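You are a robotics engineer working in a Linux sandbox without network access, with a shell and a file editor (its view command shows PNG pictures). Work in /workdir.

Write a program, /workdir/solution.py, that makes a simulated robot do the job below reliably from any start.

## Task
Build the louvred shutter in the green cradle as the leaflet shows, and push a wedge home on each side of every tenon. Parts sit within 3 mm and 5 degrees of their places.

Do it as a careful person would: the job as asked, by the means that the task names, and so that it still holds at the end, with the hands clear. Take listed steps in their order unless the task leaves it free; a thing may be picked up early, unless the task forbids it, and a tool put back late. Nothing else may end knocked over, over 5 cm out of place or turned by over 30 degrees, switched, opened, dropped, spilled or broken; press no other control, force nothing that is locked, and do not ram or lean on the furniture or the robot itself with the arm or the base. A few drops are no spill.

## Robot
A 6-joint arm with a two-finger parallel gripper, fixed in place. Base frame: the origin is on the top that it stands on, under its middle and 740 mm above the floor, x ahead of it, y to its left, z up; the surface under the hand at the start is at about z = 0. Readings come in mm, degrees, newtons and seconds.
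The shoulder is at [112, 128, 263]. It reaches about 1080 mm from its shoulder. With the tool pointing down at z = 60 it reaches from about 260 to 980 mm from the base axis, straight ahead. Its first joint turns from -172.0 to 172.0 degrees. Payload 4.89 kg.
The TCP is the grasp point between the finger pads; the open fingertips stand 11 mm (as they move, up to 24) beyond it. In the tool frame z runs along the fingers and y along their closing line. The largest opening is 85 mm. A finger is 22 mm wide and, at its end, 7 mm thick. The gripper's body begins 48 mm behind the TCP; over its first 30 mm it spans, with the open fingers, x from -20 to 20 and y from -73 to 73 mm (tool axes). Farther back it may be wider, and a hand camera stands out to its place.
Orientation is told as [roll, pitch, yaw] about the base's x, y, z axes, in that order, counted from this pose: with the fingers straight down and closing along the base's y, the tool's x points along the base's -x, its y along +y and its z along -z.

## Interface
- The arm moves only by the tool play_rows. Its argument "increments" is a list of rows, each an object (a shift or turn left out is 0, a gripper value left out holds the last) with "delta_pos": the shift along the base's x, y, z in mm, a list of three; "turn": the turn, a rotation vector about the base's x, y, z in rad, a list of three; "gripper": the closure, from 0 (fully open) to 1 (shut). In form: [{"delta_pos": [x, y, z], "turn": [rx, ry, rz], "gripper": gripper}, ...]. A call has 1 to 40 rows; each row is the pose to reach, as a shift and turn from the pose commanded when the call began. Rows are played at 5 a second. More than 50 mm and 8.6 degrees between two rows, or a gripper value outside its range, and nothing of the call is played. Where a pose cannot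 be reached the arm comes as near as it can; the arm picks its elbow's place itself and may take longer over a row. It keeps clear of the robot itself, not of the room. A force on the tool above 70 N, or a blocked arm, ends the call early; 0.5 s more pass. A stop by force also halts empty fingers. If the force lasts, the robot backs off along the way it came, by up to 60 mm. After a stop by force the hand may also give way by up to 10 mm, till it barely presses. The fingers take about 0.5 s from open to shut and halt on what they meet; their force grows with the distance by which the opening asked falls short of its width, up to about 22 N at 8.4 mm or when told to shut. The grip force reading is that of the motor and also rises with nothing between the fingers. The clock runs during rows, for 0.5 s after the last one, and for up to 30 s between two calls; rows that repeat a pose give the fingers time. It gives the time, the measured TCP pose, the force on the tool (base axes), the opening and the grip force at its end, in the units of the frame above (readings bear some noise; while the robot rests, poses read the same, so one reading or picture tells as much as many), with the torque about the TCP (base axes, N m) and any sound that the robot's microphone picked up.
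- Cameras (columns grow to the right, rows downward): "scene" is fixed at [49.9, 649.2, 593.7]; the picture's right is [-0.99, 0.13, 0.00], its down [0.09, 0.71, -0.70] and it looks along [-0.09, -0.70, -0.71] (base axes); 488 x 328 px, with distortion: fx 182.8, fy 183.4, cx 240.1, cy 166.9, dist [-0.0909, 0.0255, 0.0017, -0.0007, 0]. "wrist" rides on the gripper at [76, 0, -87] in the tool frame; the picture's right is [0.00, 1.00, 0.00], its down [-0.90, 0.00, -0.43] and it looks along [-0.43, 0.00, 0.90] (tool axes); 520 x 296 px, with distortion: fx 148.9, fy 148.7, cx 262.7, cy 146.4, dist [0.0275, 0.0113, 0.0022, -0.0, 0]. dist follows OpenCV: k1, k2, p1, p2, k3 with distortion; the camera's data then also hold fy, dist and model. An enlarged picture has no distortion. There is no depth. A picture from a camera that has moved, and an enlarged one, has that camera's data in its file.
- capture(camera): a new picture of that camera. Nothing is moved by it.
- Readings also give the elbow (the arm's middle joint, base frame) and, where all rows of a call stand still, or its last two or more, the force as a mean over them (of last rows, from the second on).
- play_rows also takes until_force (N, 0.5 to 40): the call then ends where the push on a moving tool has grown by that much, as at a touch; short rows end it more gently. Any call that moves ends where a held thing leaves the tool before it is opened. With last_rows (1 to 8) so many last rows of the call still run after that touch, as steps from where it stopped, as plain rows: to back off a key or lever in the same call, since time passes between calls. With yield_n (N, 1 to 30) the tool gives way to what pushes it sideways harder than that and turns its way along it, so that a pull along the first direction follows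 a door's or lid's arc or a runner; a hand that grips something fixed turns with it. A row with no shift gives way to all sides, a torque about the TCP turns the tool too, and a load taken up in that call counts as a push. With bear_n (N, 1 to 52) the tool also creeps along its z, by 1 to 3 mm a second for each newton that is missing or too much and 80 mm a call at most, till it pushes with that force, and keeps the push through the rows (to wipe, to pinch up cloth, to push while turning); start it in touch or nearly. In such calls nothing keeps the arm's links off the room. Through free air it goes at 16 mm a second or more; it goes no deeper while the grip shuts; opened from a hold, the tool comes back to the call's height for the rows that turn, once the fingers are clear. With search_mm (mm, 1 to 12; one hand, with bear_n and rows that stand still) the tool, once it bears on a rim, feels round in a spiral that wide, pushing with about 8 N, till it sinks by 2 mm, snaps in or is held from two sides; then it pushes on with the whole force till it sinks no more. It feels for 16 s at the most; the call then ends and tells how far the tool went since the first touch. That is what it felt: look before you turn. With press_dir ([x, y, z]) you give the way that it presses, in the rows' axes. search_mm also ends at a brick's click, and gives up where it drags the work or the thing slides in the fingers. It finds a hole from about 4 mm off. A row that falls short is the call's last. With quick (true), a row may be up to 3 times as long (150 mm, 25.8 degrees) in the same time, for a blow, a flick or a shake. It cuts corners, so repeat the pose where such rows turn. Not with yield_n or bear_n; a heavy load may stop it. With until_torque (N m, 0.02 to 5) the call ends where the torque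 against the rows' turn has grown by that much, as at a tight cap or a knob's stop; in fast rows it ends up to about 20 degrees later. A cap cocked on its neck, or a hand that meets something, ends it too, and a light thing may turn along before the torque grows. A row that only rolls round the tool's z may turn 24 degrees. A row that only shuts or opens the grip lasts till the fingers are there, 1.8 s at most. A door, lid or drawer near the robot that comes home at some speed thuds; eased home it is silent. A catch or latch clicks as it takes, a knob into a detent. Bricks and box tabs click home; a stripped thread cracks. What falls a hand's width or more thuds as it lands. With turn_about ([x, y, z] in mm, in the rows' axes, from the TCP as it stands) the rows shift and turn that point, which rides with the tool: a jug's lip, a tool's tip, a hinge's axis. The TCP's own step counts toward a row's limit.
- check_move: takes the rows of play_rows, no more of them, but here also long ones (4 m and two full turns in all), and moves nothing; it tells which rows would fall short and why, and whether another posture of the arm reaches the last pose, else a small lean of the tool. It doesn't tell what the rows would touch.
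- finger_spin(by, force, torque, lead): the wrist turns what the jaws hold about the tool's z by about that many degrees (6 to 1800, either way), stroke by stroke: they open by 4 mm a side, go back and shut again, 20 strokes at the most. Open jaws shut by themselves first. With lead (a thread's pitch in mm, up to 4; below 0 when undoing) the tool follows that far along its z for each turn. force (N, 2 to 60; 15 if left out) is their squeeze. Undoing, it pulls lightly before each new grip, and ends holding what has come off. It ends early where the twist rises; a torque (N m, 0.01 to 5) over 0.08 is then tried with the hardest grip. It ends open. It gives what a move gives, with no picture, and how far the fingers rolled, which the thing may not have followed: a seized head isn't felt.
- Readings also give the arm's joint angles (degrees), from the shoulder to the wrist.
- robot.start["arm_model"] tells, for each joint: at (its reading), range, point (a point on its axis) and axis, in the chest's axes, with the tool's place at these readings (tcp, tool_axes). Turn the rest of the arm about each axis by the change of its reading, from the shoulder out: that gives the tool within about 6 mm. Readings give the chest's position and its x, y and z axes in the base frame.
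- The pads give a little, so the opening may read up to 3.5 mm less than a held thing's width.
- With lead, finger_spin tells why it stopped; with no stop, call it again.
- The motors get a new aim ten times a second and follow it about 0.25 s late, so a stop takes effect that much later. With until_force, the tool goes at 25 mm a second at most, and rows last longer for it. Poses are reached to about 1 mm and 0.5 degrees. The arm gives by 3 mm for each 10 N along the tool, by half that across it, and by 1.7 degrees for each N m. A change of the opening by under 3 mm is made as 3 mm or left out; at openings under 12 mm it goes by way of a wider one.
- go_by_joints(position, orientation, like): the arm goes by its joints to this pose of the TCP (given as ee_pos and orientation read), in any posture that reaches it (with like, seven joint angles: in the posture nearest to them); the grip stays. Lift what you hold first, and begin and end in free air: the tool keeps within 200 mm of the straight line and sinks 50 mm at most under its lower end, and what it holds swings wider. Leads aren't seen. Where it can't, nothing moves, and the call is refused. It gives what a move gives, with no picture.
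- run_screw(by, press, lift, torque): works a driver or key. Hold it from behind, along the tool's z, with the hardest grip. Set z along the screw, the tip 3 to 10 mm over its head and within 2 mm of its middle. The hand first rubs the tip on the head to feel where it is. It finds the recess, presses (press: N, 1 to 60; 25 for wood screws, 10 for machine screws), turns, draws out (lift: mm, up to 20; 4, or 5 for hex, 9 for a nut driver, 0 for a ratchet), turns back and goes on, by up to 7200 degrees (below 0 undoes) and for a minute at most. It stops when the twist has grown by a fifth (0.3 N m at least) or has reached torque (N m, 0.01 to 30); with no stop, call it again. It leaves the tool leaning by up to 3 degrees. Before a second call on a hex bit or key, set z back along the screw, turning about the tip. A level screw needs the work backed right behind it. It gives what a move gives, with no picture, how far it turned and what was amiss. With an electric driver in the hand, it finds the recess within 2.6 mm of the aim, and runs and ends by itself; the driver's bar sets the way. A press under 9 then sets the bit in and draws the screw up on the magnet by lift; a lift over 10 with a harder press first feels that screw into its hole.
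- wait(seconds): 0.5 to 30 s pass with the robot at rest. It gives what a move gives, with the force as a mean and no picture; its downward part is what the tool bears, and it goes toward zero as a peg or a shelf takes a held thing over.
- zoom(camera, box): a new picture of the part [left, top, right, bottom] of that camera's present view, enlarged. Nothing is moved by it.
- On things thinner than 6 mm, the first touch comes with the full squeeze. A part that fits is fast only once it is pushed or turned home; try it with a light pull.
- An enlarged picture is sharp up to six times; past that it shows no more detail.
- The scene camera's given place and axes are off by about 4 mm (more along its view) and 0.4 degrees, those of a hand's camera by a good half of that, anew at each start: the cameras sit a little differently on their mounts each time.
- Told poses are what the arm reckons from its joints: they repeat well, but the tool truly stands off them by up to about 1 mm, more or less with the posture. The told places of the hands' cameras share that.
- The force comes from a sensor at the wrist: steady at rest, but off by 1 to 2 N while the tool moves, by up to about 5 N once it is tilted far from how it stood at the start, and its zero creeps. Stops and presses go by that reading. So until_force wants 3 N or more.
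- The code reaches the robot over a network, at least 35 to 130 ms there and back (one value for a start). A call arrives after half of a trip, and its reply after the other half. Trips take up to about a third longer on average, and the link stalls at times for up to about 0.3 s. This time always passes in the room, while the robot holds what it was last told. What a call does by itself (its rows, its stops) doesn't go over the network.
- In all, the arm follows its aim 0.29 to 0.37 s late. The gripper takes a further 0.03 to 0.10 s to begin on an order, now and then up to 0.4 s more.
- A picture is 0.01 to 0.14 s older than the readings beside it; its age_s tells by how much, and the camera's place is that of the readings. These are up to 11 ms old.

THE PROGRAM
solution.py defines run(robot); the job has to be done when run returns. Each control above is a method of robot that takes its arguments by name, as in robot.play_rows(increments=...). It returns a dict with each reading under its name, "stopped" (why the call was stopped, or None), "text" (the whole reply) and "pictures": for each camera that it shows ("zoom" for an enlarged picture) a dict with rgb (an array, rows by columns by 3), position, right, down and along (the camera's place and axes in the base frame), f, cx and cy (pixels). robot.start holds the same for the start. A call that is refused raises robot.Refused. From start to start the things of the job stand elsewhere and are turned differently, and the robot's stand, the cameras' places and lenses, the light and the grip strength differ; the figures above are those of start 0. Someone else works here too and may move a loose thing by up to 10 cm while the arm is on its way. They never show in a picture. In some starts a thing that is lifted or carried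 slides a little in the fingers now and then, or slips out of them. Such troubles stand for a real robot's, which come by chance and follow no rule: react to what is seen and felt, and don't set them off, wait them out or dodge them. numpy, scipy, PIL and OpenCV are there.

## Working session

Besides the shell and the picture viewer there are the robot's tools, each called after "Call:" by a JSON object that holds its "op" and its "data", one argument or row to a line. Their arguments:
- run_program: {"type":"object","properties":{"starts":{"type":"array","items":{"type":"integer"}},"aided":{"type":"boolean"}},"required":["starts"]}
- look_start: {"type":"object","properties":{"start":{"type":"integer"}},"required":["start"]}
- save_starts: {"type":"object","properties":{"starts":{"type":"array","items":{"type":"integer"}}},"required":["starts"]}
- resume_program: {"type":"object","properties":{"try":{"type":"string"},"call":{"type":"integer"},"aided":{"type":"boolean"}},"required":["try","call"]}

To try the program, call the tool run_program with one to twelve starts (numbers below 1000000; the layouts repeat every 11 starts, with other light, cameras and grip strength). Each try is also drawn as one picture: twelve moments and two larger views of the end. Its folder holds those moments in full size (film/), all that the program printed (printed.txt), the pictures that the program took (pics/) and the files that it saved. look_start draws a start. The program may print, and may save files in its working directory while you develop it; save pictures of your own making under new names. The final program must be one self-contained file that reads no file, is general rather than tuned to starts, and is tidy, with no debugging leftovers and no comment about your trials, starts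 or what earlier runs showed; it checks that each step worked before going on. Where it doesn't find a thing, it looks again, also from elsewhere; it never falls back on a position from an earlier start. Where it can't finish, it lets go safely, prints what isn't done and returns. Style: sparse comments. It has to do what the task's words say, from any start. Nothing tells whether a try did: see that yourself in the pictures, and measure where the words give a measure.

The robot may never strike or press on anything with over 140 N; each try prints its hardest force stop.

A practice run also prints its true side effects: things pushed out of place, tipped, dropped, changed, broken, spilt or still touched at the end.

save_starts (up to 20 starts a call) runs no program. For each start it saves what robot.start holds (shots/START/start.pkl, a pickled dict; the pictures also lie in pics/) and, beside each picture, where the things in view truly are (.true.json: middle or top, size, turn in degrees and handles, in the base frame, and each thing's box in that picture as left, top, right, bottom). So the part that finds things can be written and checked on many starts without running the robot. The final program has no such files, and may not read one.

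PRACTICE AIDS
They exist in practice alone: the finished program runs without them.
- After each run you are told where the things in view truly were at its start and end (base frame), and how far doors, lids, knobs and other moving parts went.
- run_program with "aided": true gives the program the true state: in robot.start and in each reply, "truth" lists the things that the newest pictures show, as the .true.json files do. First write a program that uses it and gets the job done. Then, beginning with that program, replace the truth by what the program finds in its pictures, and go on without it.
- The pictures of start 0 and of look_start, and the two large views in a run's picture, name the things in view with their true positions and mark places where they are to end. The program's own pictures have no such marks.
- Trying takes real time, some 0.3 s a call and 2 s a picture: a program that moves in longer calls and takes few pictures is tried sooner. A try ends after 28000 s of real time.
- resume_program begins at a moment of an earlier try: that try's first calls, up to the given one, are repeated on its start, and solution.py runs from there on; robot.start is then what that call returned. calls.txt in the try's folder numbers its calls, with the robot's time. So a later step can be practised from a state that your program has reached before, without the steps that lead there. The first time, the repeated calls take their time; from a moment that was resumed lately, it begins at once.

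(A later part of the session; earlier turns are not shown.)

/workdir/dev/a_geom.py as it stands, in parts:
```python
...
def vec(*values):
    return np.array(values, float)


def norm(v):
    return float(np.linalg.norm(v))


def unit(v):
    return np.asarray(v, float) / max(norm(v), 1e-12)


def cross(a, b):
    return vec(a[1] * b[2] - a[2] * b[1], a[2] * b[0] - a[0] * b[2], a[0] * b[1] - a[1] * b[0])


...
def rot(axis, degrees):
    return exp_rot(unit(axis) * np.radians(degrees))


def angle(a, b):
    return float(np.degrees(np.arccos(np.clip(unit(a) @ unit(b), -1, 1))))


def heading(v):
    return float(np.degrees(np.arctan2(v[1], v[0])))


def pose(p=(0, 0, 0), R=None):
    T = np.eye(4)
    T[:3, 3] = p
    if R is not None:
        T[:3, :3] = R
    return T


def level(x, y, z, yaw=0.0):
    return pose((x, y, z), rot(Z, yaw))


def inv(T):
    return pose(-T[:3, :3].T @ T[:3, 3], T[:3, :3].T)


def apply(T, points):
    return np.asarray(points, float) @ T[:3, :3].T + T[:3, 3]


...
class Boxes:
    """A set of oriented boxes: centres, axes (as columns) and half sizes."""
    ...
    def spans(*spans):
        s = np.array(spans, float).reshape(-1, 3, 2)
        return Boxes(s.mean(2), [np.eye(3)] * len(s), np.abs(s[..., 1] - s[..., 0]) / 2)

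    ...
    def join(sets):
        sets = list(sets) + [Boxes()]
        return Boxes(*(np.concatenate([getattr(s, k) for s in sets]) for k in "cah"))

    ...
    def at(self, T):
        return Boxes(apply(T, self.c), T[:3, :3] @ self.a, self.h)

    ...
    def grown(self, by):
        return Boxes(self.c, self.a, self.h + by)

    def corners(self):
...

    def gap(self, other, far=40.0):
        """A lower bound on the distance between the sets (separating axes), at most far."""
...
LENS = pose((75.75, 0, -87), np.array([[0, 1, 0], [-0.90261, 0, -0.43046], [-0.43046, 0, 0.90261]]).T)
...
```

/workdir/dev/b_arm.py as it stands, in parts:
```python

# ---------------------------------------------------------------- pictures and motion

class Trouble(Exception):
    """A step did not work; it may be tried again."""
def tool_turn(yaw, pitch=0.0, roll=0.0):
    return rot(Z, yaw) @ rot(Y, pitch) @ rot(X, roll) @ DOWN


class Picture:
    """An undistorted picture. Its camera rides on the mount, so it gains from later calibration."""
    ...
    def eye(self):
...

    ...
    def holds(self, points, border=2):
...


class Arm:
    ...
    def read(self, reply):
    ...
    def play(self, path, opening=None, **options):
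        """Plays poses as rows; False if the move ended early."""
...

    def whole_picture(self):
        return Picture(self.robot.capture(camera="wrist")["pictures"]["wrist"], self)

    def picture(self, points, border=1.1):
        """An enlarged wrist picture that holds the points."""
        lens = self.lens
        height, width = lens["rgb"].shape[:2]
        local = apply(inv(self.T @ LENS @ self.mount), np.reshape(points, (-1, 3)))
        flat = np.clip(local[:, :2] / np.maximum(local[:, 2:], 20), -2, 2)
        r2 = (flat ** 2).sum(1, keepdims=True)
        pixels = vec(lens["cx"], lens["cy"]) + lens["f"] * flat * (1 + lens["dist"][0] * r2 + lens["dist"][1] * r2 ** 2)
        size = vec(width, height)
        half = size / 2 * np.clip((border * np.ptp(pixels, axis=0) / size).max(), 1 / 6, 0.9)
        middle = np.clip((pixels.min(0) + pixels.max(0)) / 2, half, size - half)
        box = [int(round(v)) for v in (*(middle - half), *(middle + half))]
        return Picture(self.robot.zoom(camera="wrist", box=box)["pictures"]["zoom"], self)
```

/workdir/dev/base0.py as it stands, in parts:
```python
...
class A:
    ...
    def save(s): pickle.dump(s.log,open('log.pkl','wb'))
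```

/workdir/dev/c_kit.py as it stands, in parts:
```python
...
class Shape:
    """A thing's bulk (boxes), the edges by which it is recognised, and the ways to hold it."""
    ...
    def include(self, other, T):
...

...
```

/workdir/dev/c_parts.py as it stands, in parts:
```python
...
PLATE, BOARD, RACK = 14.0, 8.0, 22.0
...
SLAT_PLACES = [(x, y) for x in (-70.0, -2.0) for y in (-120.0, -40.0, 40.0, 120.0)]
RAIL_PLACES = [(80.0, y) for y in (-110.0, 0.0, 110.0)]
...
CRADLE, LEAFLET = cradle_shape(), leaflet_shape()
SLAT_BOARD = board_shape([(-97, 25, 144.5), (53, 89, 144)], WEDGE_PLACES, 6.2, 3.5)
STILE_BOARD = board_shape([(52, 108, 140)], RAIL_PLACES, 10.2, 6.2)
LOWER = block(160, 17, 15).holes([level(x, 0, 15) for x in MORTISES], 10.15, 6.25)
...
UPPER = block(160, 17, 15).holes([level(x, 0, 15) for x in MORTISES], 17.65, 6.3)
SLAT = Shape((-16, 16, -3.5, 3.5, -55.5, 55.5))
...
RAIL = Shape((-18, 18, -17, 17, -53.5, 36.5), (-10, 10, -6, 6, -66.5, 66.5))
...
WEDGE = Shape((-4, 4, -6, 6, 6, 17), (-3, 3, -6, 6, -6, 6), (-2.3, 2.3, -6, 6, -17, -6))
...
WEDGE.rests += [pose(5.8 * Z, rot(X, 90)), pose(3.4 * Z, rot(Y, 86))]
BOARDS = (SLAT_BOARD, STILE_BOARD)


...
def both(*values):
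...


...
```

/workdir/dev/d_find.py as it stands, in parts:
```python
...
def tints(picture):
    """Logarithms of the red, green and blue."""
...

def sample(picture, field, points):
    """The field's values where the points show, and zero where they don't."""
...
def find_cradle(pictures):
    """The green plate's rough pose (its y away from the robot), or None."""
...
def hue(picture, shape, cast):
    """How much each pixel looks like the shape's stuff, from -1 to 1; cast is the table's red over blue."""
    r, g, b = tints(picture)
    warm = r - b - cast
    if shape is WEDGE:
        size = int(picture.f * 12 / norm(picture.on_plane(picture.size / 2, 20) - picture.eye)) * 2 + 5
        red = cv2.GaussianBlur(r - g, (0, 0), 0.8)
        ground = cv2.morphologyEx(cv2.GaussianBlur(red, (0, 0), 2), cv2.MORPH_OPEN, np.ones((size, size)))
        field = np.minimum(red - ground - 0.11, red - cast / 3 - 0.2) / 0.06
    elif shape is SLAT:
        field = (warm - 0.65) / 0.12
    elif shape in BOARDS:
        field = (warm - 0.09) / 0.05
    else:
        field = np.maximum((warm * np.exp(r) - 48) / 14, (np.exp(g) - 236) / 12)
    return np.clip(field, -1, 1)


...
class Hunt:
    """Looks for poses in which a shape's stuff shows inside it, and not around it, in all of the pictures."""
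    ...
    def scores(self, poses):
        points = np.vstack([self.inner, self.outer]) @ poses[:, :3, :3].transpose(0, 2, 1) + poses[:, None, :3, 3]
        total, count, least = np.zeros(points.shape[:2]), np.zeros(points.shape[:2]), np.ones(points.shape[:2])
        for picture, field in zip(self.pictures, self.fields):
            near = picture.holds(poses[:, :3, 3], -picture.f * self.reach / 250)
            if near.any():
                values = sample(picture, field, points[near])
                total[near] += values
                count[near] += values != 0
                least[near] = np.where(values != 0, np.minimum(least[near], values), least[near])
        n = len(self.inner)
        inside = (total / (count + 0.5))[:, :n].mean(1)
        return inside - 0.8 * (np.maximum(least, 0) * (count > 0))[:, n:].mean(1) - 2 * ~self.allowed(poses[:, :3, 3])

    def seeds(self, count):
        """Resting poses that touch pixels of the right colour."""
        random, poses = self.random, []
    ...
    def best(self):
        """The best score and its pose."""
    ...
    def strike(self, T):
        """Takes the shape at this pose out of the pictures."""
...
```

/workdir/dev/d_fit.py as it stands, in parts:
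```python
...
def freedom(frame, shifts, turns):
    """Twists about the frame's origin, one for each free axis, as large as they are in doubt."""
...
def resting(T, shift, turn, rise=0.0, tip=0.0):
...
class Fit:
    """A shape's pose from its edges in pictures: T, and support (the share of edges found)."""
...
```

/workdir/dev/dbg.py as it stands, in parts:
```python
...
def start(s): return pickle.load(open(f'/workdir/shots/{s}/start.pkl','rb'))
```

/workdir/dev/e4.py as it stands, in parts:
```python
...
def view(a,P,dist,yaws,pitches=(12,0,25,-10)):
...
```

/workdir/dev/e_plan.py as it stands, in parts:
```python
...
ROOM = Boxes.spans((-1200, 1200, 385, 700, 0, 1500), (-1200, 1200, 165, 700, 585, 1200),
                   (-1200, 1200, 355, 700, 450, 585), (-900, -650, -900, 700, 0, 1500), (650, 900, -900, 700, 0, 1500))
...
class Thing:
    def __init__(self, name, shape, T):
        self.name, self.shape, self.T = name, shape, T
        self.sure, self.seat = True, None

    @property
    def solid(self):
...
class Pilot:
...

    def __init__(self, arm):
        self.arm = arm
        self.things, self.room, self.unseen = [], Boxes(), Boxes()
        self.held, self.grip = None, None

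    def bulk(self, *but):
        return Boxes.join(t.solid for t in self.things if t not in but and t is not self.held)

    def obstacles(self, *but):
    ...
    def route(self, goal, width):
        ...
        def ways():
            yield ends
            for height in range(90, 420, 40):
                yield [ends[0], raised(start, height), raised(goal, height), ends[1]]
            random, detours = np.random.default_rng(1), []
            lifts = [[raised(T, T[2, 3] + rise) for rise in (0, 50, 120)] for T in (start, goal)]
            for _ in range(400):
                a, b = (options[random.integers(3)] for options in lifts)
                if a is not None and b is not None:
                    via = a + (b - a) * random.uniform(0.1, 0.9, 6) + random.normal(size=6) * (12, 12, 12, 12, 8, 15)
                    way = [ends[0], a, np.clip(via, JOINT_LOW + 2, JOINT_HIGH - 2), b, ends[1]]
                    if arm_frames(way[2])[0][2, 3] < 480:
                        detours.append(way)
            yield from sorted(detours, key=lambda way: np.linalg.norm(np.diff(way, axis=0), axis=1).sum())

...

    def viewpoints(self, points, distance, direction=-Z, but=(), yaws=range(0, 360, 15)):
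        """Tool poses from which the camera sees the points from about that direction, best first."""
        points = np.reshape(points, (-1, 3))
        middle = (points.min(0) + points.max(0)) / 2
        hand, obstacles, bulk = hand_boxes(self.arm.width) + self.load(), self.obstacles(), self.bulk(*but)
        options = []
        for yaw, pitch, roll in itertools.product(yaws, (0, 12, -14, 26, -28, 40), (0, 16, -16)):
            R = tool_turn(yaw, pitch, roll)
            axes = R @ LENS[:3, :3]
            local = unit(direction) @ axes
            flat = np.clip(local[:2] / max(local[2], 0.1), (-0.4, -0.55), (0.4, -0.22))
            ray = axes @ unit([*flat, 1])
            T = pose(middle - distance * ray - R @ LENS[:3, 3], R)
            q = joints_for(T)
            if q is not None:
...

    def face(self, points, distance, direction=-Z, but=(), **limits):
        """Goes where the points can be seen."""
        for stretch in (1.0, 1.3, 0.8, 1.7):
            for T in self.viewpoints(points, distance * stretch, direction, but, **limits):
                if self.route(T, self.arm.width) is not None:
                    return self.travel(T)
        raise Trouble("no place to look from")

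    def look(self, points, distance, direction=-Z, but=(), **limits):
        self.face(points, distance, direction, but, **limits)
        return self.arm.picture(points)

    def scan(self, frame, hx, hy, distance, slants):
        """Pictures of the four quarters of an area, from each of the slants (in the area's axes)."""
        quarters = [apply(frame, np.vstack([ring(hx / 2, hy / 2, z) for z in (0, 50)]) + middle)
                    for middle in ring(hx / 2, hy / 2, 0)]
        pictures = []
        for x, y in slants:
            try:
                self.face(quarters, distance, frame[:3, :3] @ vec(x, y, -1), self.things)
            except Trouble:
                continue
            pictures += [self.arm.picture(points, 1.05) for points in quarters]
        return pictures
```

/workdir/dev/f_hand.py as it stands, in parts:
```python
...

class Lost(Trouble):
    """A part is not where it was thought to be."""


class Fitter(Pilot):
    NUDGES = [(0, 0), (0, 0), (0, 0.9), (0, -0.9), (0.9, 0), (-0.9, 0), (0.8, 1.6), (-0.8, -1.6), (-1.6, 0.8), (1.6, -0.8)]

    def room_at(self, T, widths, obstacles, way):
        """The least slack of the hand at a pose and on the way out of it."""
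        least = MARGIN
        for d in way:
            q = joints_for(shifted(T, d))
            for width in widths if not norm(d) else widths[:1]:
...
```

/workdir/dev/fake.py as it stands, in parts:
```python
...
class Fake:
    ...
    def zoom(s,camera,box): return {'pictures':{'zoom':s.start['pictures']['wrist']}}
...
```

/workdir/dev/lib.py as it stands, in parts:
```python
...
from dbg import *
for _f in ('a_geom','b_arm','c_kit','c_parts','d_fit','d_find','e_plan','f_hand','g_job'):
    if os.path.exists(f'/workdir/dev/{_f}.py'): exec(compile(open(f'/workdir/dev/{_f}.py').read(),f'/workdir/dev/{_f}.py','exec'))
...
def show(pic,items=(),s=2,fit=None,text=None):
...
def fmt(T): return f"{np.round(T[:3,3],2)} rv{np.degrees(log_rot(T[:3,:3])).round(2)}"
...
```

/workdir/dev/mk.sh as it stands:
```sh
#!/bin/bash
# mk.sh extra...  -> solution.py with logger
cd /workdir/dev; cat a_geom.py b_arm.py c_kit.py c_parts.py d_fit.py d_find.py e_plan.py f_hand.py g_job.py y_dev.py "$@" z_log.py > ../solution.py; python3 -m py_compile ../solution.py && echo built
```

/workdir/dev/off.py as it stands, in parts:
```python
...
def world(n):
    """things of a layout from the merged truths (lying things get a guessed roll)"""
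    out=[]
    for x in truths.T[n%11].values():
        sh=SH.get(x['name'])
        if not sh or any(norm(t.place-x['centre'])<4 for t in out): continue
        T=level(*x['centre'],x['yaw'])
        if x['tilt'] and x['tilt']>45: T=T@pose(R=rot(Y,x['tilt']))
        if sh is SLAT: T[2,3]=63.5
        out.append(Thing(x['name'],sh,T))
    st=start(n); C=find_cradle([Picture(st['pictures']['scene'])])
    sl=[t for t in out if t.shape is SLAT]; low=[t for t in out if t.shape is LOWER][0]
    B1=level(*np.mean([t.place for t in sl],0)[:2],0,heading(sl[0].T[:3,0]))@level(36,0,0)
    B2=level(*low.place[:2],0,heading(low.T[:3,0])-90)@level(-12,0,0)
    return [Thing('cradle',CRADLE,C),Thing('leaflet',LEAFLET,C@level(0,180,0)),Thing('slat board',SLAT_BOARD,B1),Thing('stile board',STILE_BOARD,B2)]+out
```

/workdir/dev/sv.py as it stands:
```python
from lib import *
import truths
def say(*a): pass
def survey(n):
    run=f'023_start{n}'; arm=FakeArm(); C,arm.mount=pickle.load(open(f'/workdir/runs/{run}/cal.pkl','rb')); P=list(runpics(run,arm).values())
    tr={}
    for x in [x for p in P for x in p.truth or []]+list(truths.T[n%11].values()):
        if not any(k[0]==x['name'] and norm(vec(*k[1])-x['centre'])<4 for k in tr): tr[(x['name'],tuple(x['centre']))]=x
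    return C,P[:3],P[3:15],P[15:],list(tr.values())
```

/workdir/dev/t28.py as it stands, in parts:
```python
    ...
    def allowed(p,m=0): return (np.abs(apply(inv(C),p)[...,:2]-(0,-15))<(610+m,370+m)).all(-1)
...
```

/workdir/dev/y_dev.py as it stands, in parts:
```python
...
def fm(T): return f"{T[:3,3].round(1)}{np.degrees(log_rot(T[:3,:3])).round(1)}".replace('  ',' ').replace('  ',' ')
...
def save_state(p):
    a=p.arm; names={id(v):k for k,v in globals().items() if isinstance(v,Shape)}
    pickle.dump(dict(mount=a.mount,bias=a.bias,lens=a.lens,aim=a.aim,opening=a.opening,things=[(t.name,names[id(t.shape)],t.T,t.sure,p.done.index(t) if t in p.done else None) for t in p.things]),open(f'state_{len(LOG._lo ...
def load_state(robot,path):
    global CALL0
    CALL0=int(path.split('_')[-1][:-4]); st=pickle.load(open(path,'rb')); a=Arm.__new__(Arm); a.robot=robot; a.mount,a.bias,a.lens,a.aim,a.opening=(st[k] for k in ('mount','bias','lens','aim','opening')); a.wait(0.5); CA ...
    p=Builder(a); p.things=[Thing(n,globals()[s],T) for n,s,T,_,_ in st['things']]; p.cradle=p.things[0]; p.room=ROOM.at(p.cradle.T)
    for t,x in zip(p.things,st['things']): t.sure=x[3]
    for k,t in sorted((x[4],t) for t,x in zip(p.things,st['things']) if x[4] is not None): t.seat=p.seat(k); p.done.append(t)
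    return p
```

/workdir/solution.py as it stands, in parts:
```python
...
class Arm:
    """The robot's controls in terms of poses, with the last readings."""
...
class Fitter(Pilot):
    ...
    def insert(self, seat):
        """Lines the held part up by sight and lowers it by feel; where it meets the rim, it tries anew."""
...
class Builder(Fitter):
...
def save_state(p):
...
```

View /workdir/pics/m.png

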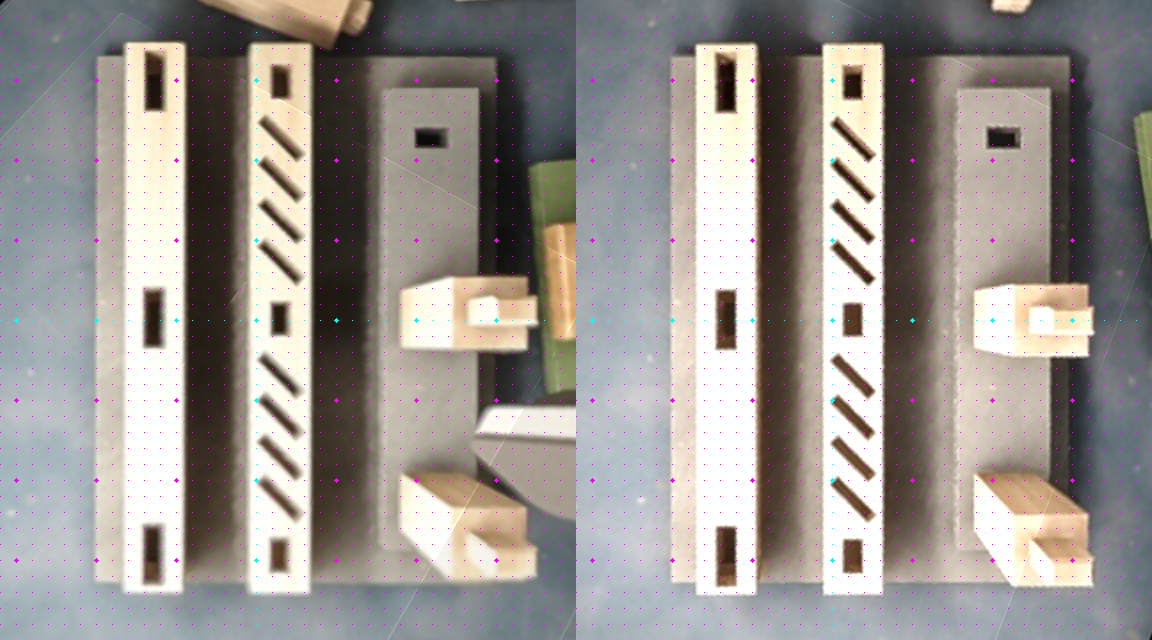

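```bash
cd /workdir/dev; sed -i 's/@level(-12,0,0)/@level(12,0,0)/' off.py; python3 - <<'E'
s=open('c_parts.py').read()
s=s.replace('''BOARDS = (SLAT_BOARD, STILE_BOARD)
''','''BOARDS = {SLAT_BOARD: (SLAT, [level(x, y, BOARD + 55.5) for x, y in SLAT_PLACES]),
          STILE_BOARD: (RAIL, [level(x, y, RACK + 53.5) for x, y in RAIL_PLACES])}
KIT = {LOWER: 1, UPPER: 1, RAIL: 3, SLAT: 8, WEDGE: 6}
NAMES = {LOWER: "lower stile", UPPER: "upper stile", RAIL: "rail", SLAT: "slat", WEDGE: "wedge"}
''')
open('c_parts.py','w').write(s)

s=open('b_arm.py').read()
old=s[s.index('    def picture(self, points'):]
new='''    def pixels(self, points):
        """Where the points show in the wrist camera's whole view."""
        lens = self.lens
        local = apply(inv(self.T @ LENS @ self.mount), np.reshape(points, (-1, 3)))
        flat = np.clip(local[:, :2] / np.maximum(local[:, 2:], 20), -2, 2)
        r2 = (flat ** 2).sum(1, keepdims=True)
        return vec(lens["cx"], lens["cy"]) + lens["f"] * flat * (1 + lens["dist"][0] * r2 + lens["dist"][1] * r2 ** 2)

    def picture(self, points, border=1.1):
        """An enlarged wrist picture that holds the points."""
        pixels, size = self.pixels(points), vec(*self.lens["rgb"].shape[1::-1])
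        half = size / 2 * np.clip((border * np.ptp(pixels, axis=0) / size).max(), 1 / 6, 0.9)
        middle = np.clip((pixels.min(0) + pixels.max(0)) / 2, half, size - half)
        box = [int(round(v)) for v in (*(middle - half), *(middle + half))]
        return Picture(self.robot.zoom(camera="wrist", box=box)["pictures"]["zoom"], self)

    def mosaic(self, points, zoom):
        """Pictures, enlarged about that much, that hold the points between them."""
        pixels, size = self.pixels(points), vec(*self.lens["rgb"].shape[1::-1])
        seen = ((pixels > 0) & (pixels < size)).all(1)
        points, pixels = points[seen], pixels[seen] - pixels[seen].min(0, initial=np.inf)
        span = pixels.max(0, initial=0) + 1
        tiles = pixels // (span / np.ceil(span * zoom / size)) @ (1, 100)
        return [self.picture(points[tiles == k], 1.15) for k in np.unique(tiles) if (tiles == k).mean() > 0.02]
'''
s=s.replace(old,new)
s=s.replace('''    def whole_picture(self):
        return Picture(self.robot.capture(camera="wrist")["pictures"]["wrist"], self)

''','')
open('b_arm.py','w').write(s)

s=open('e_plan.py').read()
s=s[:s.index('    def scan(self')].rstrip()+'\n\n\n'
s=s.replace('''    def __init__(self, name, shape, T):
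        self.name, self.shape, self.T = name, shape, T
        self.sure, self.seat = True, None
''','''    def __init__(self, shape, T, sure=True):
        self.name, self.shape, self.T = NAMES.get(shape), shape, T
        self.sure, self.seat = sure, None
''')
s=s.replace('''            yield ends
            for height in range(90, 420, 40):
''','''            # The empty hand crosses above whatever may have been moved.
            high = not self.held and norm((goal - start)[:2, 3]) > 100
            for height in [180, 220] * high + [0, *range(90, 420, 40)]:
''')
s=s.replace('''        """Tool poses from which the camera sees the points from about that direction, best first."""''','''        """Tool poses from which the camera sees the points along one of the directions, best first."""''')
s=s.replace('''def viewpoints(self, points, distance, direction=-Z,''','''def viewpoints(self, points, distance, directions,''')
s=s.replace('''        for yaw, pitch, roll in itertools.product(yaws, (0, 12, -14, 26, -28, 40), (0, 16, -16)):''','''        for direction, yaw, pitch, roll in itertools.product(directions, yaws, (0, 12, -14, 26, -28, 40), (0, 16, -16)):''')
s=s.replace('''def face(self, points, distance, direction=-Z, but=(), **limits):''','''def face(self, points, distance, directions=(-Z,), but=(), **limits):''')
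s=s.replace('''distance * stretch, direction, but''','''distance * stretch, directions, but''')
s=s.replace('''    def look(self, points, distance, direction=-Z, but=(), **limits):
        self.face(points, distance, direction, but, **limits)''','''    def look(self, points, distance, directions=(-Z,), but=(), **limits):
        self.face(points, distance, directions, but, **limits)''')
open('e_plan.py','w').write(s)
s=open('f_hand.py').read()
s=s.replace('class Fitter(Pilot):','class Fitter(Scout):').replace('''class Lost(Trouble):
    """A part is not where it was thought to be."""


''','')
open('f_hand.py','w').write(s)
s=open('g_job.py').read()
s=s.replace('''    def __init__(self, arm):
        super().__init__(arm)
        self.cradle, self.done = None, []

    def loose(self, shape):
        return [t for t in self.things if t.shape is shape and not t.seat]

''','''    def __init__(self, arm):
        super().__init__(arm)
        self.done = []

''')
open('g_job.py','w').write(s)
for f in ('mk.sh','lib.py'):
    s=open(f).read(); s=s.replace("e_plan.py f_hand","e_plan.py e_scout.py f_hand").replace("'e_plan','f_hand'","'e_plan','e_scout','f_hand'"); open(f,'w').write(s)
s=open('off.py').read()
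import re
s=re.sub(r"Thing\((x\['name'\]|'[a-z ]+'),","Thing(",s); open('off.py','w').write(s)
s=open('y_dev.py').read()
s=s.replace("Thing(n,globals()[s],T)","Thing(globals()[s],T)").replace("pickle.dump(dict(mount","pickle.dump(dict(cast=p.cast,mount").replace("p.cradle=p.things[0];","p.cast=st['cast']; p.cradle=p.things[0];"); open('y_dev.py','w').write(s)
E
cat > e_scout.py <<'E'
# ---------------------------------------------------------------- finding the kit


class Lost(Trouble):
    """A part is not where it was thought to be."""

    def __init__(self, part, why):
        super().__init__(f"the {part.name} {why}")
        self.part = part


def area(T, hx, hy, heights=(0,), step=30):
    xs, ys = (np.linspace(-h, h, 2 + int(2 * h / step)) for h in (hx, hy))
    return apply(T, list(itertools.product(xs, ys, heights)))


class Scout(Pilot):
    """Finds the cradle, the boards and the parts."""

    def __init__(self, arm):
        super().__init__(arm)
        self.cradle, self.cast = None, 0.0

    def loose(self, shape):
        return [t for t in self.things if t.shape is shape and not t.seat]

    def missing(self, shape):
        return KIT[shape] - sum(t.shape is shape for t in self.things)

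    def on_table(self, points, margin=0):
        return (np.abs(apply(inv(self.cradle.T), points)[..., :2] + (0, 15)) < vec(610, 370) + margin).all(-1)

    def hunt(self, shape, pictures, allowed=None, but=()):
        boards = [t for t in self.things if t.shape in BOARDS]
        return Hunt(shape, pictures, self.cast, self.bulk(*boards, *but), allowed or self.on_table)

    def find_site(self):
        """Finds the cradle, and from three views of it how the wrist camera sits on its mount."""
        arm = self.arm
        pictures = [Picture(arm.robot.start["pictures"]["scene"]), Picture(arm.lens, arm)]
        C = find_cradle(pictures)
        for yaw in (40, -40):
            if C is None:
                arm.play([pose(arm.aim[:3, 3], tool_turn(yaw))])
                pictures += [Picture(arm.robot.capture(camera=name)["pictures"][name], rider)
                             for name, rider in (("scene", None), ("wrist", arm))]
                C = find_cradle(pictures)
        if C is None:
            raise Trouble("the cradle is not in sight")
        self.cradle, leaflet = self.things = [Thing(CRADLE, C), Thing(LEAFLET, C @ level(0, 180, 0))]
        self.room, self.unseen = ROOM.at(C), Boxes.spans((-650, 650, -450, 400, 0, 145)).at(C)
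        pictures = [self.look(area(C, 180, 80, [12]), 280, but=self.things, yaws=[heading(C[:3, 0]) + yaw])
                    for yaw in (90, 0, 270)]
        fit = Fit(CRADLE, C, pictures, resting(C, 5, 1.5), calibrate=True)
        say('cradle', fm(fit.T), fit.support, fm(arm.mount))
        if fit.support < 0.4:
            raise Trouble("the cradle is not recognised")
        self.cradle.T, leaflet.T, self.room = fit.T, fit.T @ level(0, 180, 0), ROOM.at(fit.T)

    def scan(self, x, y, hx, hy, distance, slants, zoom):
        """Pictures of a stretch of the table (in the cradle's frame) from each of the slants."""
        points = area(self.cradle.T @ level(x, y, 0), hx, hy, (0, 60))
        points, pictures = points[self.on_table(points, 20)], []
        for slant in slants:
            try:
                self.face(points[::7], distance, [self.cradle.T[:3, :3] @ vec(*slant, -1)], self.things)
            except Trouble:
                continue
            pictures += self.arm.mosaic(points, zoom)
        return pictures

    def survey(self):
        pictures = self.scan(-380, -20, 240, 300, 420, [(0, 0), (0, 0.6), (-0.6, 0)], 2.2)
        pictures += self.scan(380, -60, 240, 320, 420, [(0, 0), (0, 0.55), (0, -0.55)], 2.6)
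        table = area(self.cradle.T @ level(0, -110, 0), 600, 260)[None]
        warmth = [sample(p, tints(p)[0] - tints(p)[2], table)[p.holds(table)] for p in pictures]
        self.cast = float(np.percentile(np.concatenate(warmth), 35))
        self.find_boards(pictures)
        for shape in KIT:
            self.gather(shape, pictures)
        for shape in (LOWER, UPPER, RAIL, SLAT):
            self.seek(shape, self.cradle.place)
            if self.missing(shape):
                raise Trouble(f"a {NAMES[shape]} is not to be found")
        self.unseen = Boxes()

    def find_boards(self, pictures):
        """Finds the two boards and the parts that stand in their racks."""
        hunt, kinds = self.hunt(SLAT_BOARD, pictures), list(BOARDS)
        while kinds:
            score, T = hunt.best()
            if score < 0.4:
                raise Trouble("a parts board is not to be found")
            hunt.strike(T)
            fits = []
            for kind, yaw in itertools.product(kinds, (0, 180)):
                stocked, (shape, places) = Shape().include(kind, np.eye(4)), BOARDS[kind]
                for place in places:
                    stocked.include(shape, place)
                fits.append((Fit(stocked, T @ level(0, 0, 0, yaw), pictures, resting(T, 5, 2), self.bulk()), kind))
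            fit, kind = max(fits, key=lambda option: option[0].support)
            say('board', round(score, 2), [round(f.support, 2) for f, _ in fits], fm(fit.T))
            kinds.remove(kind)
            self.things.append(Thing(kind, fit.T))
            shape, places = BOARDS[kind]
            poses = fit.T @ np.array(places)
            scores = self.hunt(shape, pictures).scores(poses)
            say('  racked', scores)
            self.things += [Thing(shape, T) for T in poses[scores > 0.3]]

    def gather(self, shape, pictures):
        """Adds the missing parts of a kind that the pictures show."""
        if not self.missing(shape):
            return
        hunt = self.hunt(shape, pictures)
        for _ in range(self.missing(shape) + 2):
            score, T = hunt.best()
            say('hunt', NAMES[shape], round(score, 2), T is not None and fm(T))
            if score < 0.22:
                return
            hunt.strike(T)
            kind = shape
            if shape in (LOWER, UPPER):
                lower, upper = (Fit(s, T, pictures, resting(T, 4, 2, 3, 3), self.bulk()) for s in (LOWER, UPPER))
                say('  stile', lower.support, upper.support)
                kind, T = (LOWER, lower.T) if lower.support > upper.support - 0.05 else (UPPER, upper.T)
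            if self.missing(kind) and kind.solid.grown(-3).at(T).gap(self.bulk(*self.things[:4]), 1) > 0:
                self.things.append(Thing(kind, T, sure=False))
            if not self.missing(shape):
                return

    def seek(self, shape, near):
        """Searches for the missing parts of a kind, first round a place and then all over the table."""
        first = apply(inv(self.cradle.T), near)[:2]
        others = sorted(itertools.product((-400, 0, 400), (-200, 140)), key=lambda middle: norm(middle - first))
        for slants in ([(0, 0), (0.1, 0.6), (0.55, -0.2)], [(-0.55, 0.2), (-0.1, -0.55), (0.4, 0.4)]):
            for x, y in [first] + others:
                if not self.missing(shape):
                    return
                pictures = self.scan(x, y, 220, 200, 340, slants, 2.6 if shape is WEDGE else 1.6)
                if pictures:
                    self.gather(shape, pictures)

    def inspect(self, part):
        """Looks at a loose part from close by and settles how it lies."""
        shape, size = part.shape, np.abs(part.shape.solid.corners()).max()
        length = part.T[:3, 0 if shape in (LOWER, UPPER) else 2]
        side = unit(cross(length, Z) if abs(length[2]) < 0.7 else part.T[:3, 1] * (1, 1, 0))
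        points = part.solid.grown(8).corners()
        points[..., 2] = np.maximum(points[..., 2], part.solid.corners()[..., 2].min() + 4)
        pictures = [self.look(points, 135 + 0.8 * size, [slant - Z, -slant - Z], [part])
                    for slant in (0.9 * side, 0.35 * cross(Z, side))]
        hunt = self.hunt(shape, pictures, lambda p, margin=0: np.linalg.norm(p - part.place, axis=-1) < 15 + size / 3 + margin, [part])
        score, T = hunt.best()
        if score < 0.15:
            raise Lost(part, "is not where it was seen")
        turns = [np.eye(3)]
        if shape in (RAIL, WEDGE):
            turns = [rot(X, flip) @ rot(Z, roll) for flip in (0, 180)[:1 + (abs(T[2, 2]) < 0.7)] for roll in (0, 90)]
        doubt = resting(T, 1 + size / 40, 2 + 100 / size, 2, 1 + 60 / size)
        fits = [Fit(shape, T @ pose(R=R), pictures, doubt, self.bulk(part)) for R in turns]
        scores = hunt.scores(np.array([fit.T for fit in fits]))
        fit = fits[np.argmax(scores + [fit.support for fit in fits])]
        say('inspect', part.name, round(score, 2), [f'{f.support:.2f}+{s:.2f}' for f, s in zip(fits, scores)], fm(fit.T), 'tilt', round(angle(fit.T[:3, 2], Z), 1))
        if fit.support < 0.35:
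            raise Lost(part, "is not recognised")
        part.T, part.sure = fit.T, True


E
cat > t30.py <<'E'
from sv import *
from off import world
import time,lib
from multiprocessing import Pool
def one(n):
    out=[]; lib.say=lambda *a: out.append(' '.join(map(str,a))); lib.fm=lambda T:''
    np.set_printoptions(precision=2,suppress=True,linewidth=200)
    C,cal,W,S,tr=survey(n); P=W+S; t0=time.time()
    p=Scout(None); p.cradle=Thing(CRADLE,C); p.things=[p.cradle,Thing(LEAFLET,C@level(0,180,0))]
    q=[W,S]; p.scan=lambda *a:q.pop(0); p.seek=lambda *a:0
    try: p.survey()
    except Trouble as e: out.append(str(e))
    res=[]
    for t in p.things[4:]:
        if t.sure: continue
        d=min([norm(t.place-x['centre']) for x in tr if t.name in x['name']]+[999]); res.append(f"{t.name[0]}{d:.0f}")
    s=' '.join(out).replace('np.float64','').replace('hunt ','').replace('(','').replace(')','').replace('  ',' ').replace('0.','.')
    import re; s=re.sub(r'(\.\d\d)\d+',r'\1',s)
    return f"{n} {s} => {' '.join(res)} {time.time()-t0:.0f}s"
cv2.setNumThreads(1)
for l in Pool(2).map(one,[int(a) for a in sys.argv[1:]] or range(11,22)): print(l)
E
OMP_NUM_THREADS=1 python3 t30.py 2>&1 | tail -12
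```

```text
11 board .85 [.81, .52, .4, .42]  racked [.78 .71 .48 .69 .77 .7 .73 .78] board .84 [.63, .29]  racked [ .46 .47 -.81] lower stile .8  stile .46 .86 lower stile .77  stile .84 .72 rail .64 wedge .91 wedge .9 wedge .9 wedge .86 wedge .81 wedge .63  => u1 l2 r7 w1 w3 w84 w106 w5 w4 21s
12 board .87 [.76, .47, .36, .37]  racked [.74 .74 .7 .58 .72 .73 .73 .59] board .75 [.32, .63]  racked [ .64 .74 -.79] lower stile .63  stile .38 .84 lower stile .54  stile .43 .57 lower stile .29  stile .32 .41 rail .63 rail .59 wedge .92 wedge .89 wedge .84 wedge .75 wedge .74 wedge .66 a lower stile is not to be found => u1 r9 w33 w1 w3 w92 w3 w8 27s
13 board .87 [.79, .52, .39, .42]  racked [.76 .71 .42 .63 .79 .69 .67 .78] board .86 [.72, .28]  racked [.54 .53 .52] lower stile .83  stile .45 .84 lower stile .82  stile .84 .71 wedge .85 wedge .85 wedge .84 wedge .78 wedge .74 wedge .66  => u3 l1 w5 w130 w4 w171 w8 w13 19s
14 board .89 [.29, .3, .32, .63]  racked [ .59 .51 -.55] board .82 [.79, .48]  racked [.77 .74 .45 .3 .79 .71 .69 .78] lower stile .82  stile .37 .85 lower stile .83  stile .86 .64 rail .54 wedge .9 wedge .88 wedge .88 wedge .79 wedge .67 wedge .52  => u2 l1 r8 w4 w3 w2 w4 w101 w686 23s
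15 board .91 [.47, .69, .37, .4]  racked [.71 .74 .68 .52 .69 .73 .71 .63] board .85 [.3, .55]  racked [ .72 .73 -.71] lower stile .71  stile .39 .78 lower stile .46  stile .81 .70 rail .6 wedge .9 wedge .88 wedge .86 wedge .7 wedge .53 wedge .44  => u4 l4 r11 w5 w37 w107 w40 w717 w706 26s
16 board .83 [.5, .8, .4, .37]  racked [.77 .72 .45 .62 .76 .7 .72 .79] board .78 [.72, .29]  racked [.58 .57 .44] lower stile .76  stile .42 .85 lower stile .71  stile .84 .64 wedge .89 wedge .87 wedge .86 wedge .84 wedge .81 wedge .8  => u1 l1 w1 w6 w4 w68 w5 w3 20s
17 board .85 [.33, .34, .72, .34]  racked [.67 .69 .77] board .82 [.78, .51]  racked [.75 .73 .72 .58 .7 .72 .73 .62] lower stile .8  stile .39 .83 lower stile .69  stile .84 .76 wedge .93 wedge .86 wedge .82 wedge .75 wedge .69 wedge .68 wedge .54 wedge .47  => u2 l1 w101 w48 w2 w5 w662 25s
18 board .86 [.53, .8, .43, .39]  racked [.73 .73 .7 .6 .71 .71 .72 .58] board .8 [.65, .36]  racked [ .64 .74 -.62] lower stile .82  stile .39 .85 lower stile .69  stile .86 .69 rail .63 wedge .9 wedge .84 wedge .82 wedge .76 wedge .67 wedge .28  => u3 l2 r9 w4 w39 w70 w7 w12 w690 24s
19 board .9 [.26, .3, .6, .25]  racked [ .53 .56 -.79] board .84 [.79, .5]  racked [.78 .73 .46 .6 .77 .68 .71 .79] lower stile .79  stile .37 .85 lower stile .78  stile .84 .73 rail .64 wedge .9 wedge .87 wedge .86 wedge .68 wedge .66 wedge .4  => u1 l1 r2 w3 w2 w3 w63 w1 w72 23s
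20 board .85 [.79, .49, .37, .38]  racked [.77 .73 .49 .65 .76 .7 .72 .78] board .77 [.28, .61]  racked [ .47 .46 -.44] lower stile .82  stile .40 .85 lower stile .77  stile .83 .74 rail .67 rail .37 wedge .9 wedge .89 wedge .88 wedge .84 wedge .71 wedge .43  => u1 l1 r547 w1 w3 w44 w93 w4 w722 25s
21 board .89 [.4, .4, .76, .37]  racked [.67 .76 .78] board .85 [.55, .81]  racked [.74 .72 .69 .61 .7 .74 .73 .57] lower stile .78  stile .40 .85 lower stile .62  stile .84 .77 wedge .88 wedge .88 wedge .84 wedge .8 wedge .43 wedge .2  => u2 l2 w2 w1 w3 w3 w4 23s
```

```bash
cd /workdir/dev; python3 - <<'E'
s=open('d_find.py').read()
s=s.replace('''        n = len(self.inner)
        inside = (total / (count + 0.5))[:, :n].mean(1)
        return inside - 0.8 * (np.maximum(least, 0) * (count > 0))[:, n:].mean(1) - 2 * ~self.allowed(poses[:, :3, 3])
''','''        n = len(self.inner)
        inside, around = (total / (count + 0.5))[:, :n].mean(1), (np.maximum(least, 0) * (count > 0))[:, n:].mean(1)
        lowest = points[:, :n, 2].min(1)
        afloat = np.maximum(lowest - BOARD - 1, 0) + 3 * np.maximum(-lowest, 0)
        return inside - 0.8 * around - 0.01 * afloat - 2 * ~self.allowed(poses[:, :3, 3])
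''')
open('d_find.py','w').write(s)
s=open('e_scout.py').read()
s=s.replace("if self.missing(kind) and kind.solid.grown(-3).at(T).gap(self.bulk(*self.things[:4]), 1) > 0:","if self.missing(kind):")
open('e_scout.py','w').write(s)
E
cat > t31.py <<'E'
from sv import *
from off import world
n=12; C,cal,W,S,tr=survey(n); w=world(n)
p=Scout(None); p.cradle=w[0]; p.things=w[:4]+[t for t in w if t.shape is RAIL and t.T[2,2]>.9]; p.cast=-0.08
h=p.hunt(LOWER,W+S); low=[t for t in w if t.shape is LOWER][0]
print(h.scores(np.array([low.T])))
for k in range(3):
    s,T=h.best(); print(s,fmt(inv(low.T)@T)); 
    if k==0:h.strike(T); F=[f.copy() for f in h.fields]
ks=(0,4,8)
Image.fromarray(np.vstack([np.hstack([W[k].rgb[:292] for k in ks]),np.hstack([np.dstack([np.uint8((F[k][:292]+1)*127)]*3) for k in ks])])).save('/workdir/pics/m.png')
E
python3 t31.py
```

```text
[0.37202015]
0.6193484592345981 [ 0.74 76.02 -7.52] rv[ -0.2   -2.19 179.55]
0.4981160272966081 [77.26 -1.18 -0.97] rv[  -3.37    2.4  -179.09]
0.5359388813759132 [72.43 -0.93 -7.35] rv[  -0.46    0.27 -179.47]
```

View /workdir/pics/m.png

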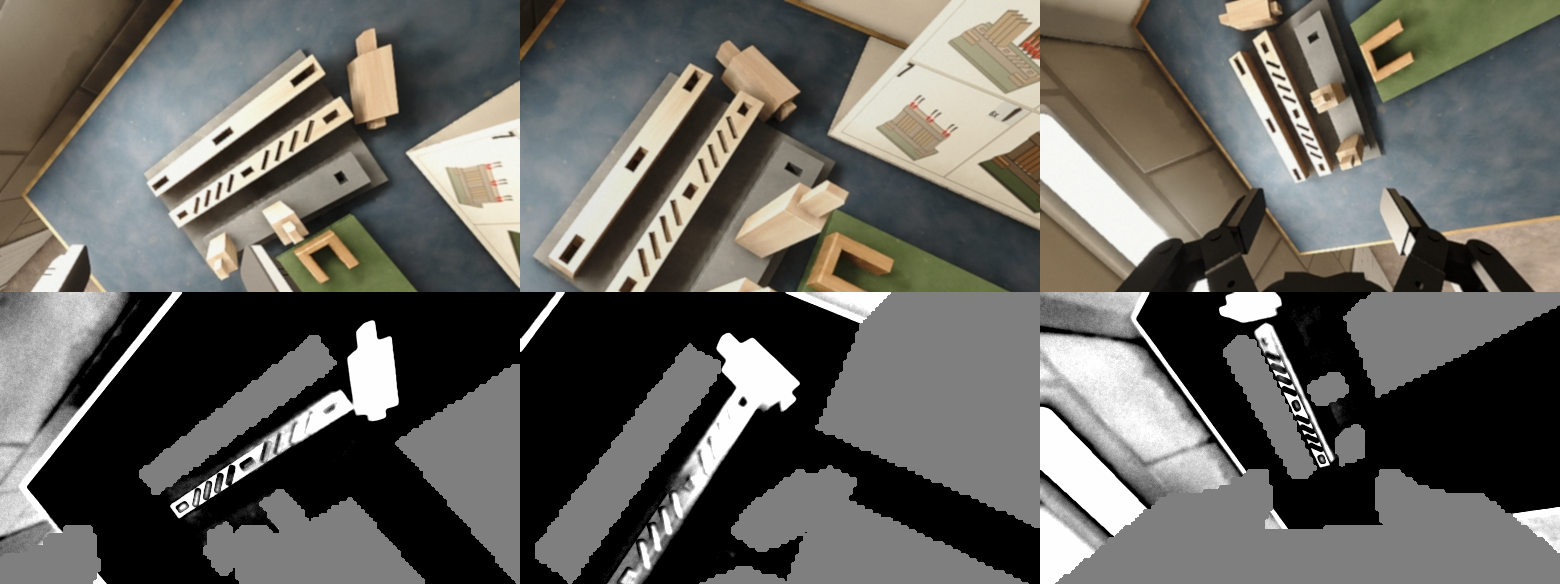

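```bash
cd /workdir/dev; python3 - <<'E'
s=open('d_find.py').read()
s=s.replace('''        field = np.maximum((warm * np.exp(r) - 48) / 14, (np.exp(g) - 236) / 12)
''','''        bright = np.minimum(g - max(np.percentile(g, 99.5), 5.3) + 0.14, warm - 0.03) / 0.05
        field = np.maximum.reduce([(warm * np.exp(r) - 48) / 14, (warm - 0.55) / 0.1, bright])
''')
open('d_find.py','w').write(s)
s=open('e_scout.py').read()
old=s[s.index("            hunt.strike(T)\n            kind = shape"):s.index("            if self.missing(kind):")]
new='''            kind, T = self.which_stile(T, pictures) if shape in (LOWER, UPPER) else (shape, T)
            hunt.strike(T)
'''
s=s.replace(old,new)
s=s.replace('''    def seek(self''','''    def which_stile(self, T, pictures):
        """Tells the stiles apart by their slots. Another part at a stile's end may have drawn the pose along."""
        fits = []
        for x in [0] + both(25, 50, 75, 100):
            guess = T @ level(x, 0, 0)
            fits += [(Fit(kind, guess, pictures, freedom(guess, (10, 3, 3), (3, 2, 2)), self.bulk()), kind)
                     for kind in (LOWER, UPPER)]
            fit, kind = max(fits, key=lambda option: option[0].support + 0.04 * (option[1] is LOWER))
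            if fit.support > 0.72:
                break
        say('  stile', len(fits), NAMES[kind], round(fit.support, 2))
        return kind, fit.T

    def seek(self''')
open('e_scout.py','w').write(s)
s=open('t30.py').read()
s=s.replace("    return f\"{n} {s}","    s=re.sub(r'board .*?(racked|lower)',r'\\1',s).replace('lower stile','L').replace('upper stile','U').replace('wedge ','')\n    return f\"{n} {s}")
open('t30.py','w').write(s)
E
OMP_NUM_THREADS=1 python3 t30.py 2>&1 | tail -12
```

```text
11 racked [.78 .71 .48 .69 .77 .7 .73 .78] racked [ .45 .44 -.81] L .81  stile 2 U .86 L .83  stile 2 L .85 rail .63 .91 .9 .89 .87 .81 .62  => u1 l2 r10 w0 w84 w1 w106 w4 w5 20s
12 racked [.74 .74 .7 .58 .72 .73 .73 .59] racked [ .63 .77 -.77] L .76  stile 2 U .85 L .65  stile 2 L .86 rail .61 .91 .89 .76 .74 .75 .7  => u1 l2 r12 w32 w1 w2 w3 w92 w10 23s
13 racked [.76 .71 .42 .63 .79 .69 .67 .78] racked [.51 .49 .5 ] L .84  stile 2 L .84 U .82  stile 2 U .85 .84 .83 .83 .77 .74 .62  => l1 u3 w2 w3 w130 w170 w7 w14 19s
14 racked [ .57 .5 -.55] racked [.77 .74 .45 .3 .79 .71 .69 .78] L .88  stile 2 U .86 L .86  stile 2 L .86 rail .51 .89 .88 .86 .8 .67 .37  => u1 l1 r10 w1 w2 w0 w4 w101 w688 22s
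15 racked [.71 .74 .68 .52 .69 .73 .71 .63] racked [ .7  .7 -.69] L .78  stile 2 U .78 L .59  stile 2 L .81 rail .61 .87 .84 .81 .68 .46 .4  => u4 l4 r10 w3 w38 w106 w39 w717 w699 26s
16 racked [.77 .72 .45 .62 .76 .7 .72 .79] racked [.55 .49 .44] L .87  stile 2 U .85 L .8  stile 2 L .84 .89 .86 .86 .84 .81 .8  => u1 l1 w0 w69 w0 w2 w4 w3 19s
17 racked [.66 .69 .76] racked [.75 .73 .72 .58 .7 .72 .73 .62] L .85  stile 2 U .84 L .7  stile 2 L .85 .91 .87 .82 .74 .64 .63  => u2 l1 w101 w47 w8 w2 w2 w13 22s
18 racked [.73 .73 .7 .6 .71 .71 .72 .58] racked [ .65 .72 -.6 ] L .86  stile 2 U .86 L .75  stile 2 L .86 rail .62 .88 .84 .85 .76 .66 .27  => u3 l2 r5 w2 w39 w71 w8 w10 w690 23s
19 racked [ .52 .52 -.8 ] racked [.78 .73 .46 .6 .77 .68 .71 .79] L .8  stile 6 U .85 L .8  stile 2 L .84 rail .64 .89 .88 .86 .67 .65 .58  => u1 l1 r10 w1 w1 w4 w63 w9 w69 23s
20 racked [.77 .73 .49 .65 .76 .7 .72 .78] racked [ .46 .45 -.45] L .84  stile 2 U .85 L .75  stile 2 L .85 rail .67 .9 .88 .88 .84 .67 .4  => u1 l1 r9 w1 w1 w43 w93 w6 w726 22s
21 racked [.66 .75 .78] racked [.74 .72 .69 .61 .7 .74 .73 .57] L .87  stile 2 U .85 L .75  stile 2 L .85 .88 .88 .83 .8 .44 .14  => u1 l2 w1 w1 w2 w3 w5 22s
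```

```bash
cd /workdir/dev; sed -i 's/poses\[scores > 0.3\]/poses[scores > 0]/' e_scout.py; cat > e12.py <<'E'
def truth_of(part):
    c=[x for n,k,r in LOG._log if isinstance(r,dict) for x in r.get('truth') or [] if part.name in x['name'] and 'board' not in x['name']]
    if not c: return 'none'
    x=min(c[::-1],key=lambda x:norm(part.place-x['centre'])); ax=part.T[:3,0] if part.T[2,2]>.7 else part.T[:3,2]
    return f"true {x['centre']} d{(part.place-x['centre']).round(1)} yaw {x['yaw']} {heading(ax):.0f} tilt {x['tilt']} {angle(part.T[:3,2],Z):.0f}"
def run(robot):
    a=Arm(robot); p=Builder(a)
    p.find_site(); p.survey(); say('t',a.time,len(LOG._log)); save_state(p)
    for k in range(3):
        for t in [t for t in p.things if not t.sure]:
            try: p.inspect(t); say('   ',truth_of(t))
            except Lost as e: say('LOST',e,t.place); p.things.remove(t)
            except Trouble as e: say('TROUBLE',e,t.place); t.sure=True
        p.seek(WEDGE,p.loose(SLAT_BOARD)[0].place)
    say('t',a.time,len(LOG._log)); save_state(p)
E
./mk.sh e12.py; cat > t32.py <<'E'
import sys,time; sys.path.insert(0,'/workdir/dev')
from fake import *
import os; os.chdir('/tmp/rp')
g={}; exec(open('/workdir/solution.py').read(),g); g['LOG']=None
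class F2(g['Fit']):
    def __init__(s,sh,T,*a,**k): s.T=T; s.support=1
g['Fit']=F2
f=Fake(1,g); z=f.zoom; f.zoom=lambda camera,box:(print(box,end=' '),z(camera,box))[1]
try: g['_run'](f)
except g['Trouble'] as e: print(e)
E
mkdir -p /tmp/rp; python3 t32.py 2>&1 | tail -20
```

```text
built
move 8 [644.  71. 191.] [  0.  12. -45.] maxz 287
[143, 38, 382, 175] move 13 [565.  71. 191.] [   0.   12. -135.] maxz 191
[54, 0, 471, 237] move 22 [566. 119. 188.] [-6. -5. 34.] maxz 191
move 14 [565. 150. 191.] [  0.  12. 135.] maxz 191
[143, 38, 382, 175] move 10 [803. 393. 349.] [   0.   12. -180.] maxz 349
[73, 0, 308, 134] [228, 0, 466, 136] [73, 116, 300, 245] [227, 116, 421, 227] move 6 [705. 547. 275.] [  0.  40. 165.] maxz 339
[153, 0, 348, 111] [276, 0, 471, 111] [125, 91, 321, 202] [266, 91, 462, 202] [193, 191, 307, 256] [249, 186, 442, 296] move 15 [732. 334. 326.] [ -0. -14.  75.] maxz 326
[18, 0, 221, 115] [196, 0, 400, 116] [54, 92, 220, 187] [194, 94, 390, 205] move 16 [ 350. -116.  349.] [ 0. 12.  0.] maxz 375
[134, 0, 289, 88] [263, 0, 437, 99] [94, 68, 279, 173] [259, 68, 445, 173] [125, 155, 286, 246] [248, 161, 354, 221] move 5 [297. -29. 341.] [-16.   0. -15.] maxz 350
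[138, 0, 365, 130] [294, 0, 520, 129] [134, 105, 360, 234] [309, 110, 417, 172] move 21 [ 346. -260.  324.] [   0.    0. -165.] maxz 341
[0, 0, 218, 124] [155, 0, 381, 129] [0, 104, 224, 232] [172, 106, 374, 222] a parts board is not to be found
```

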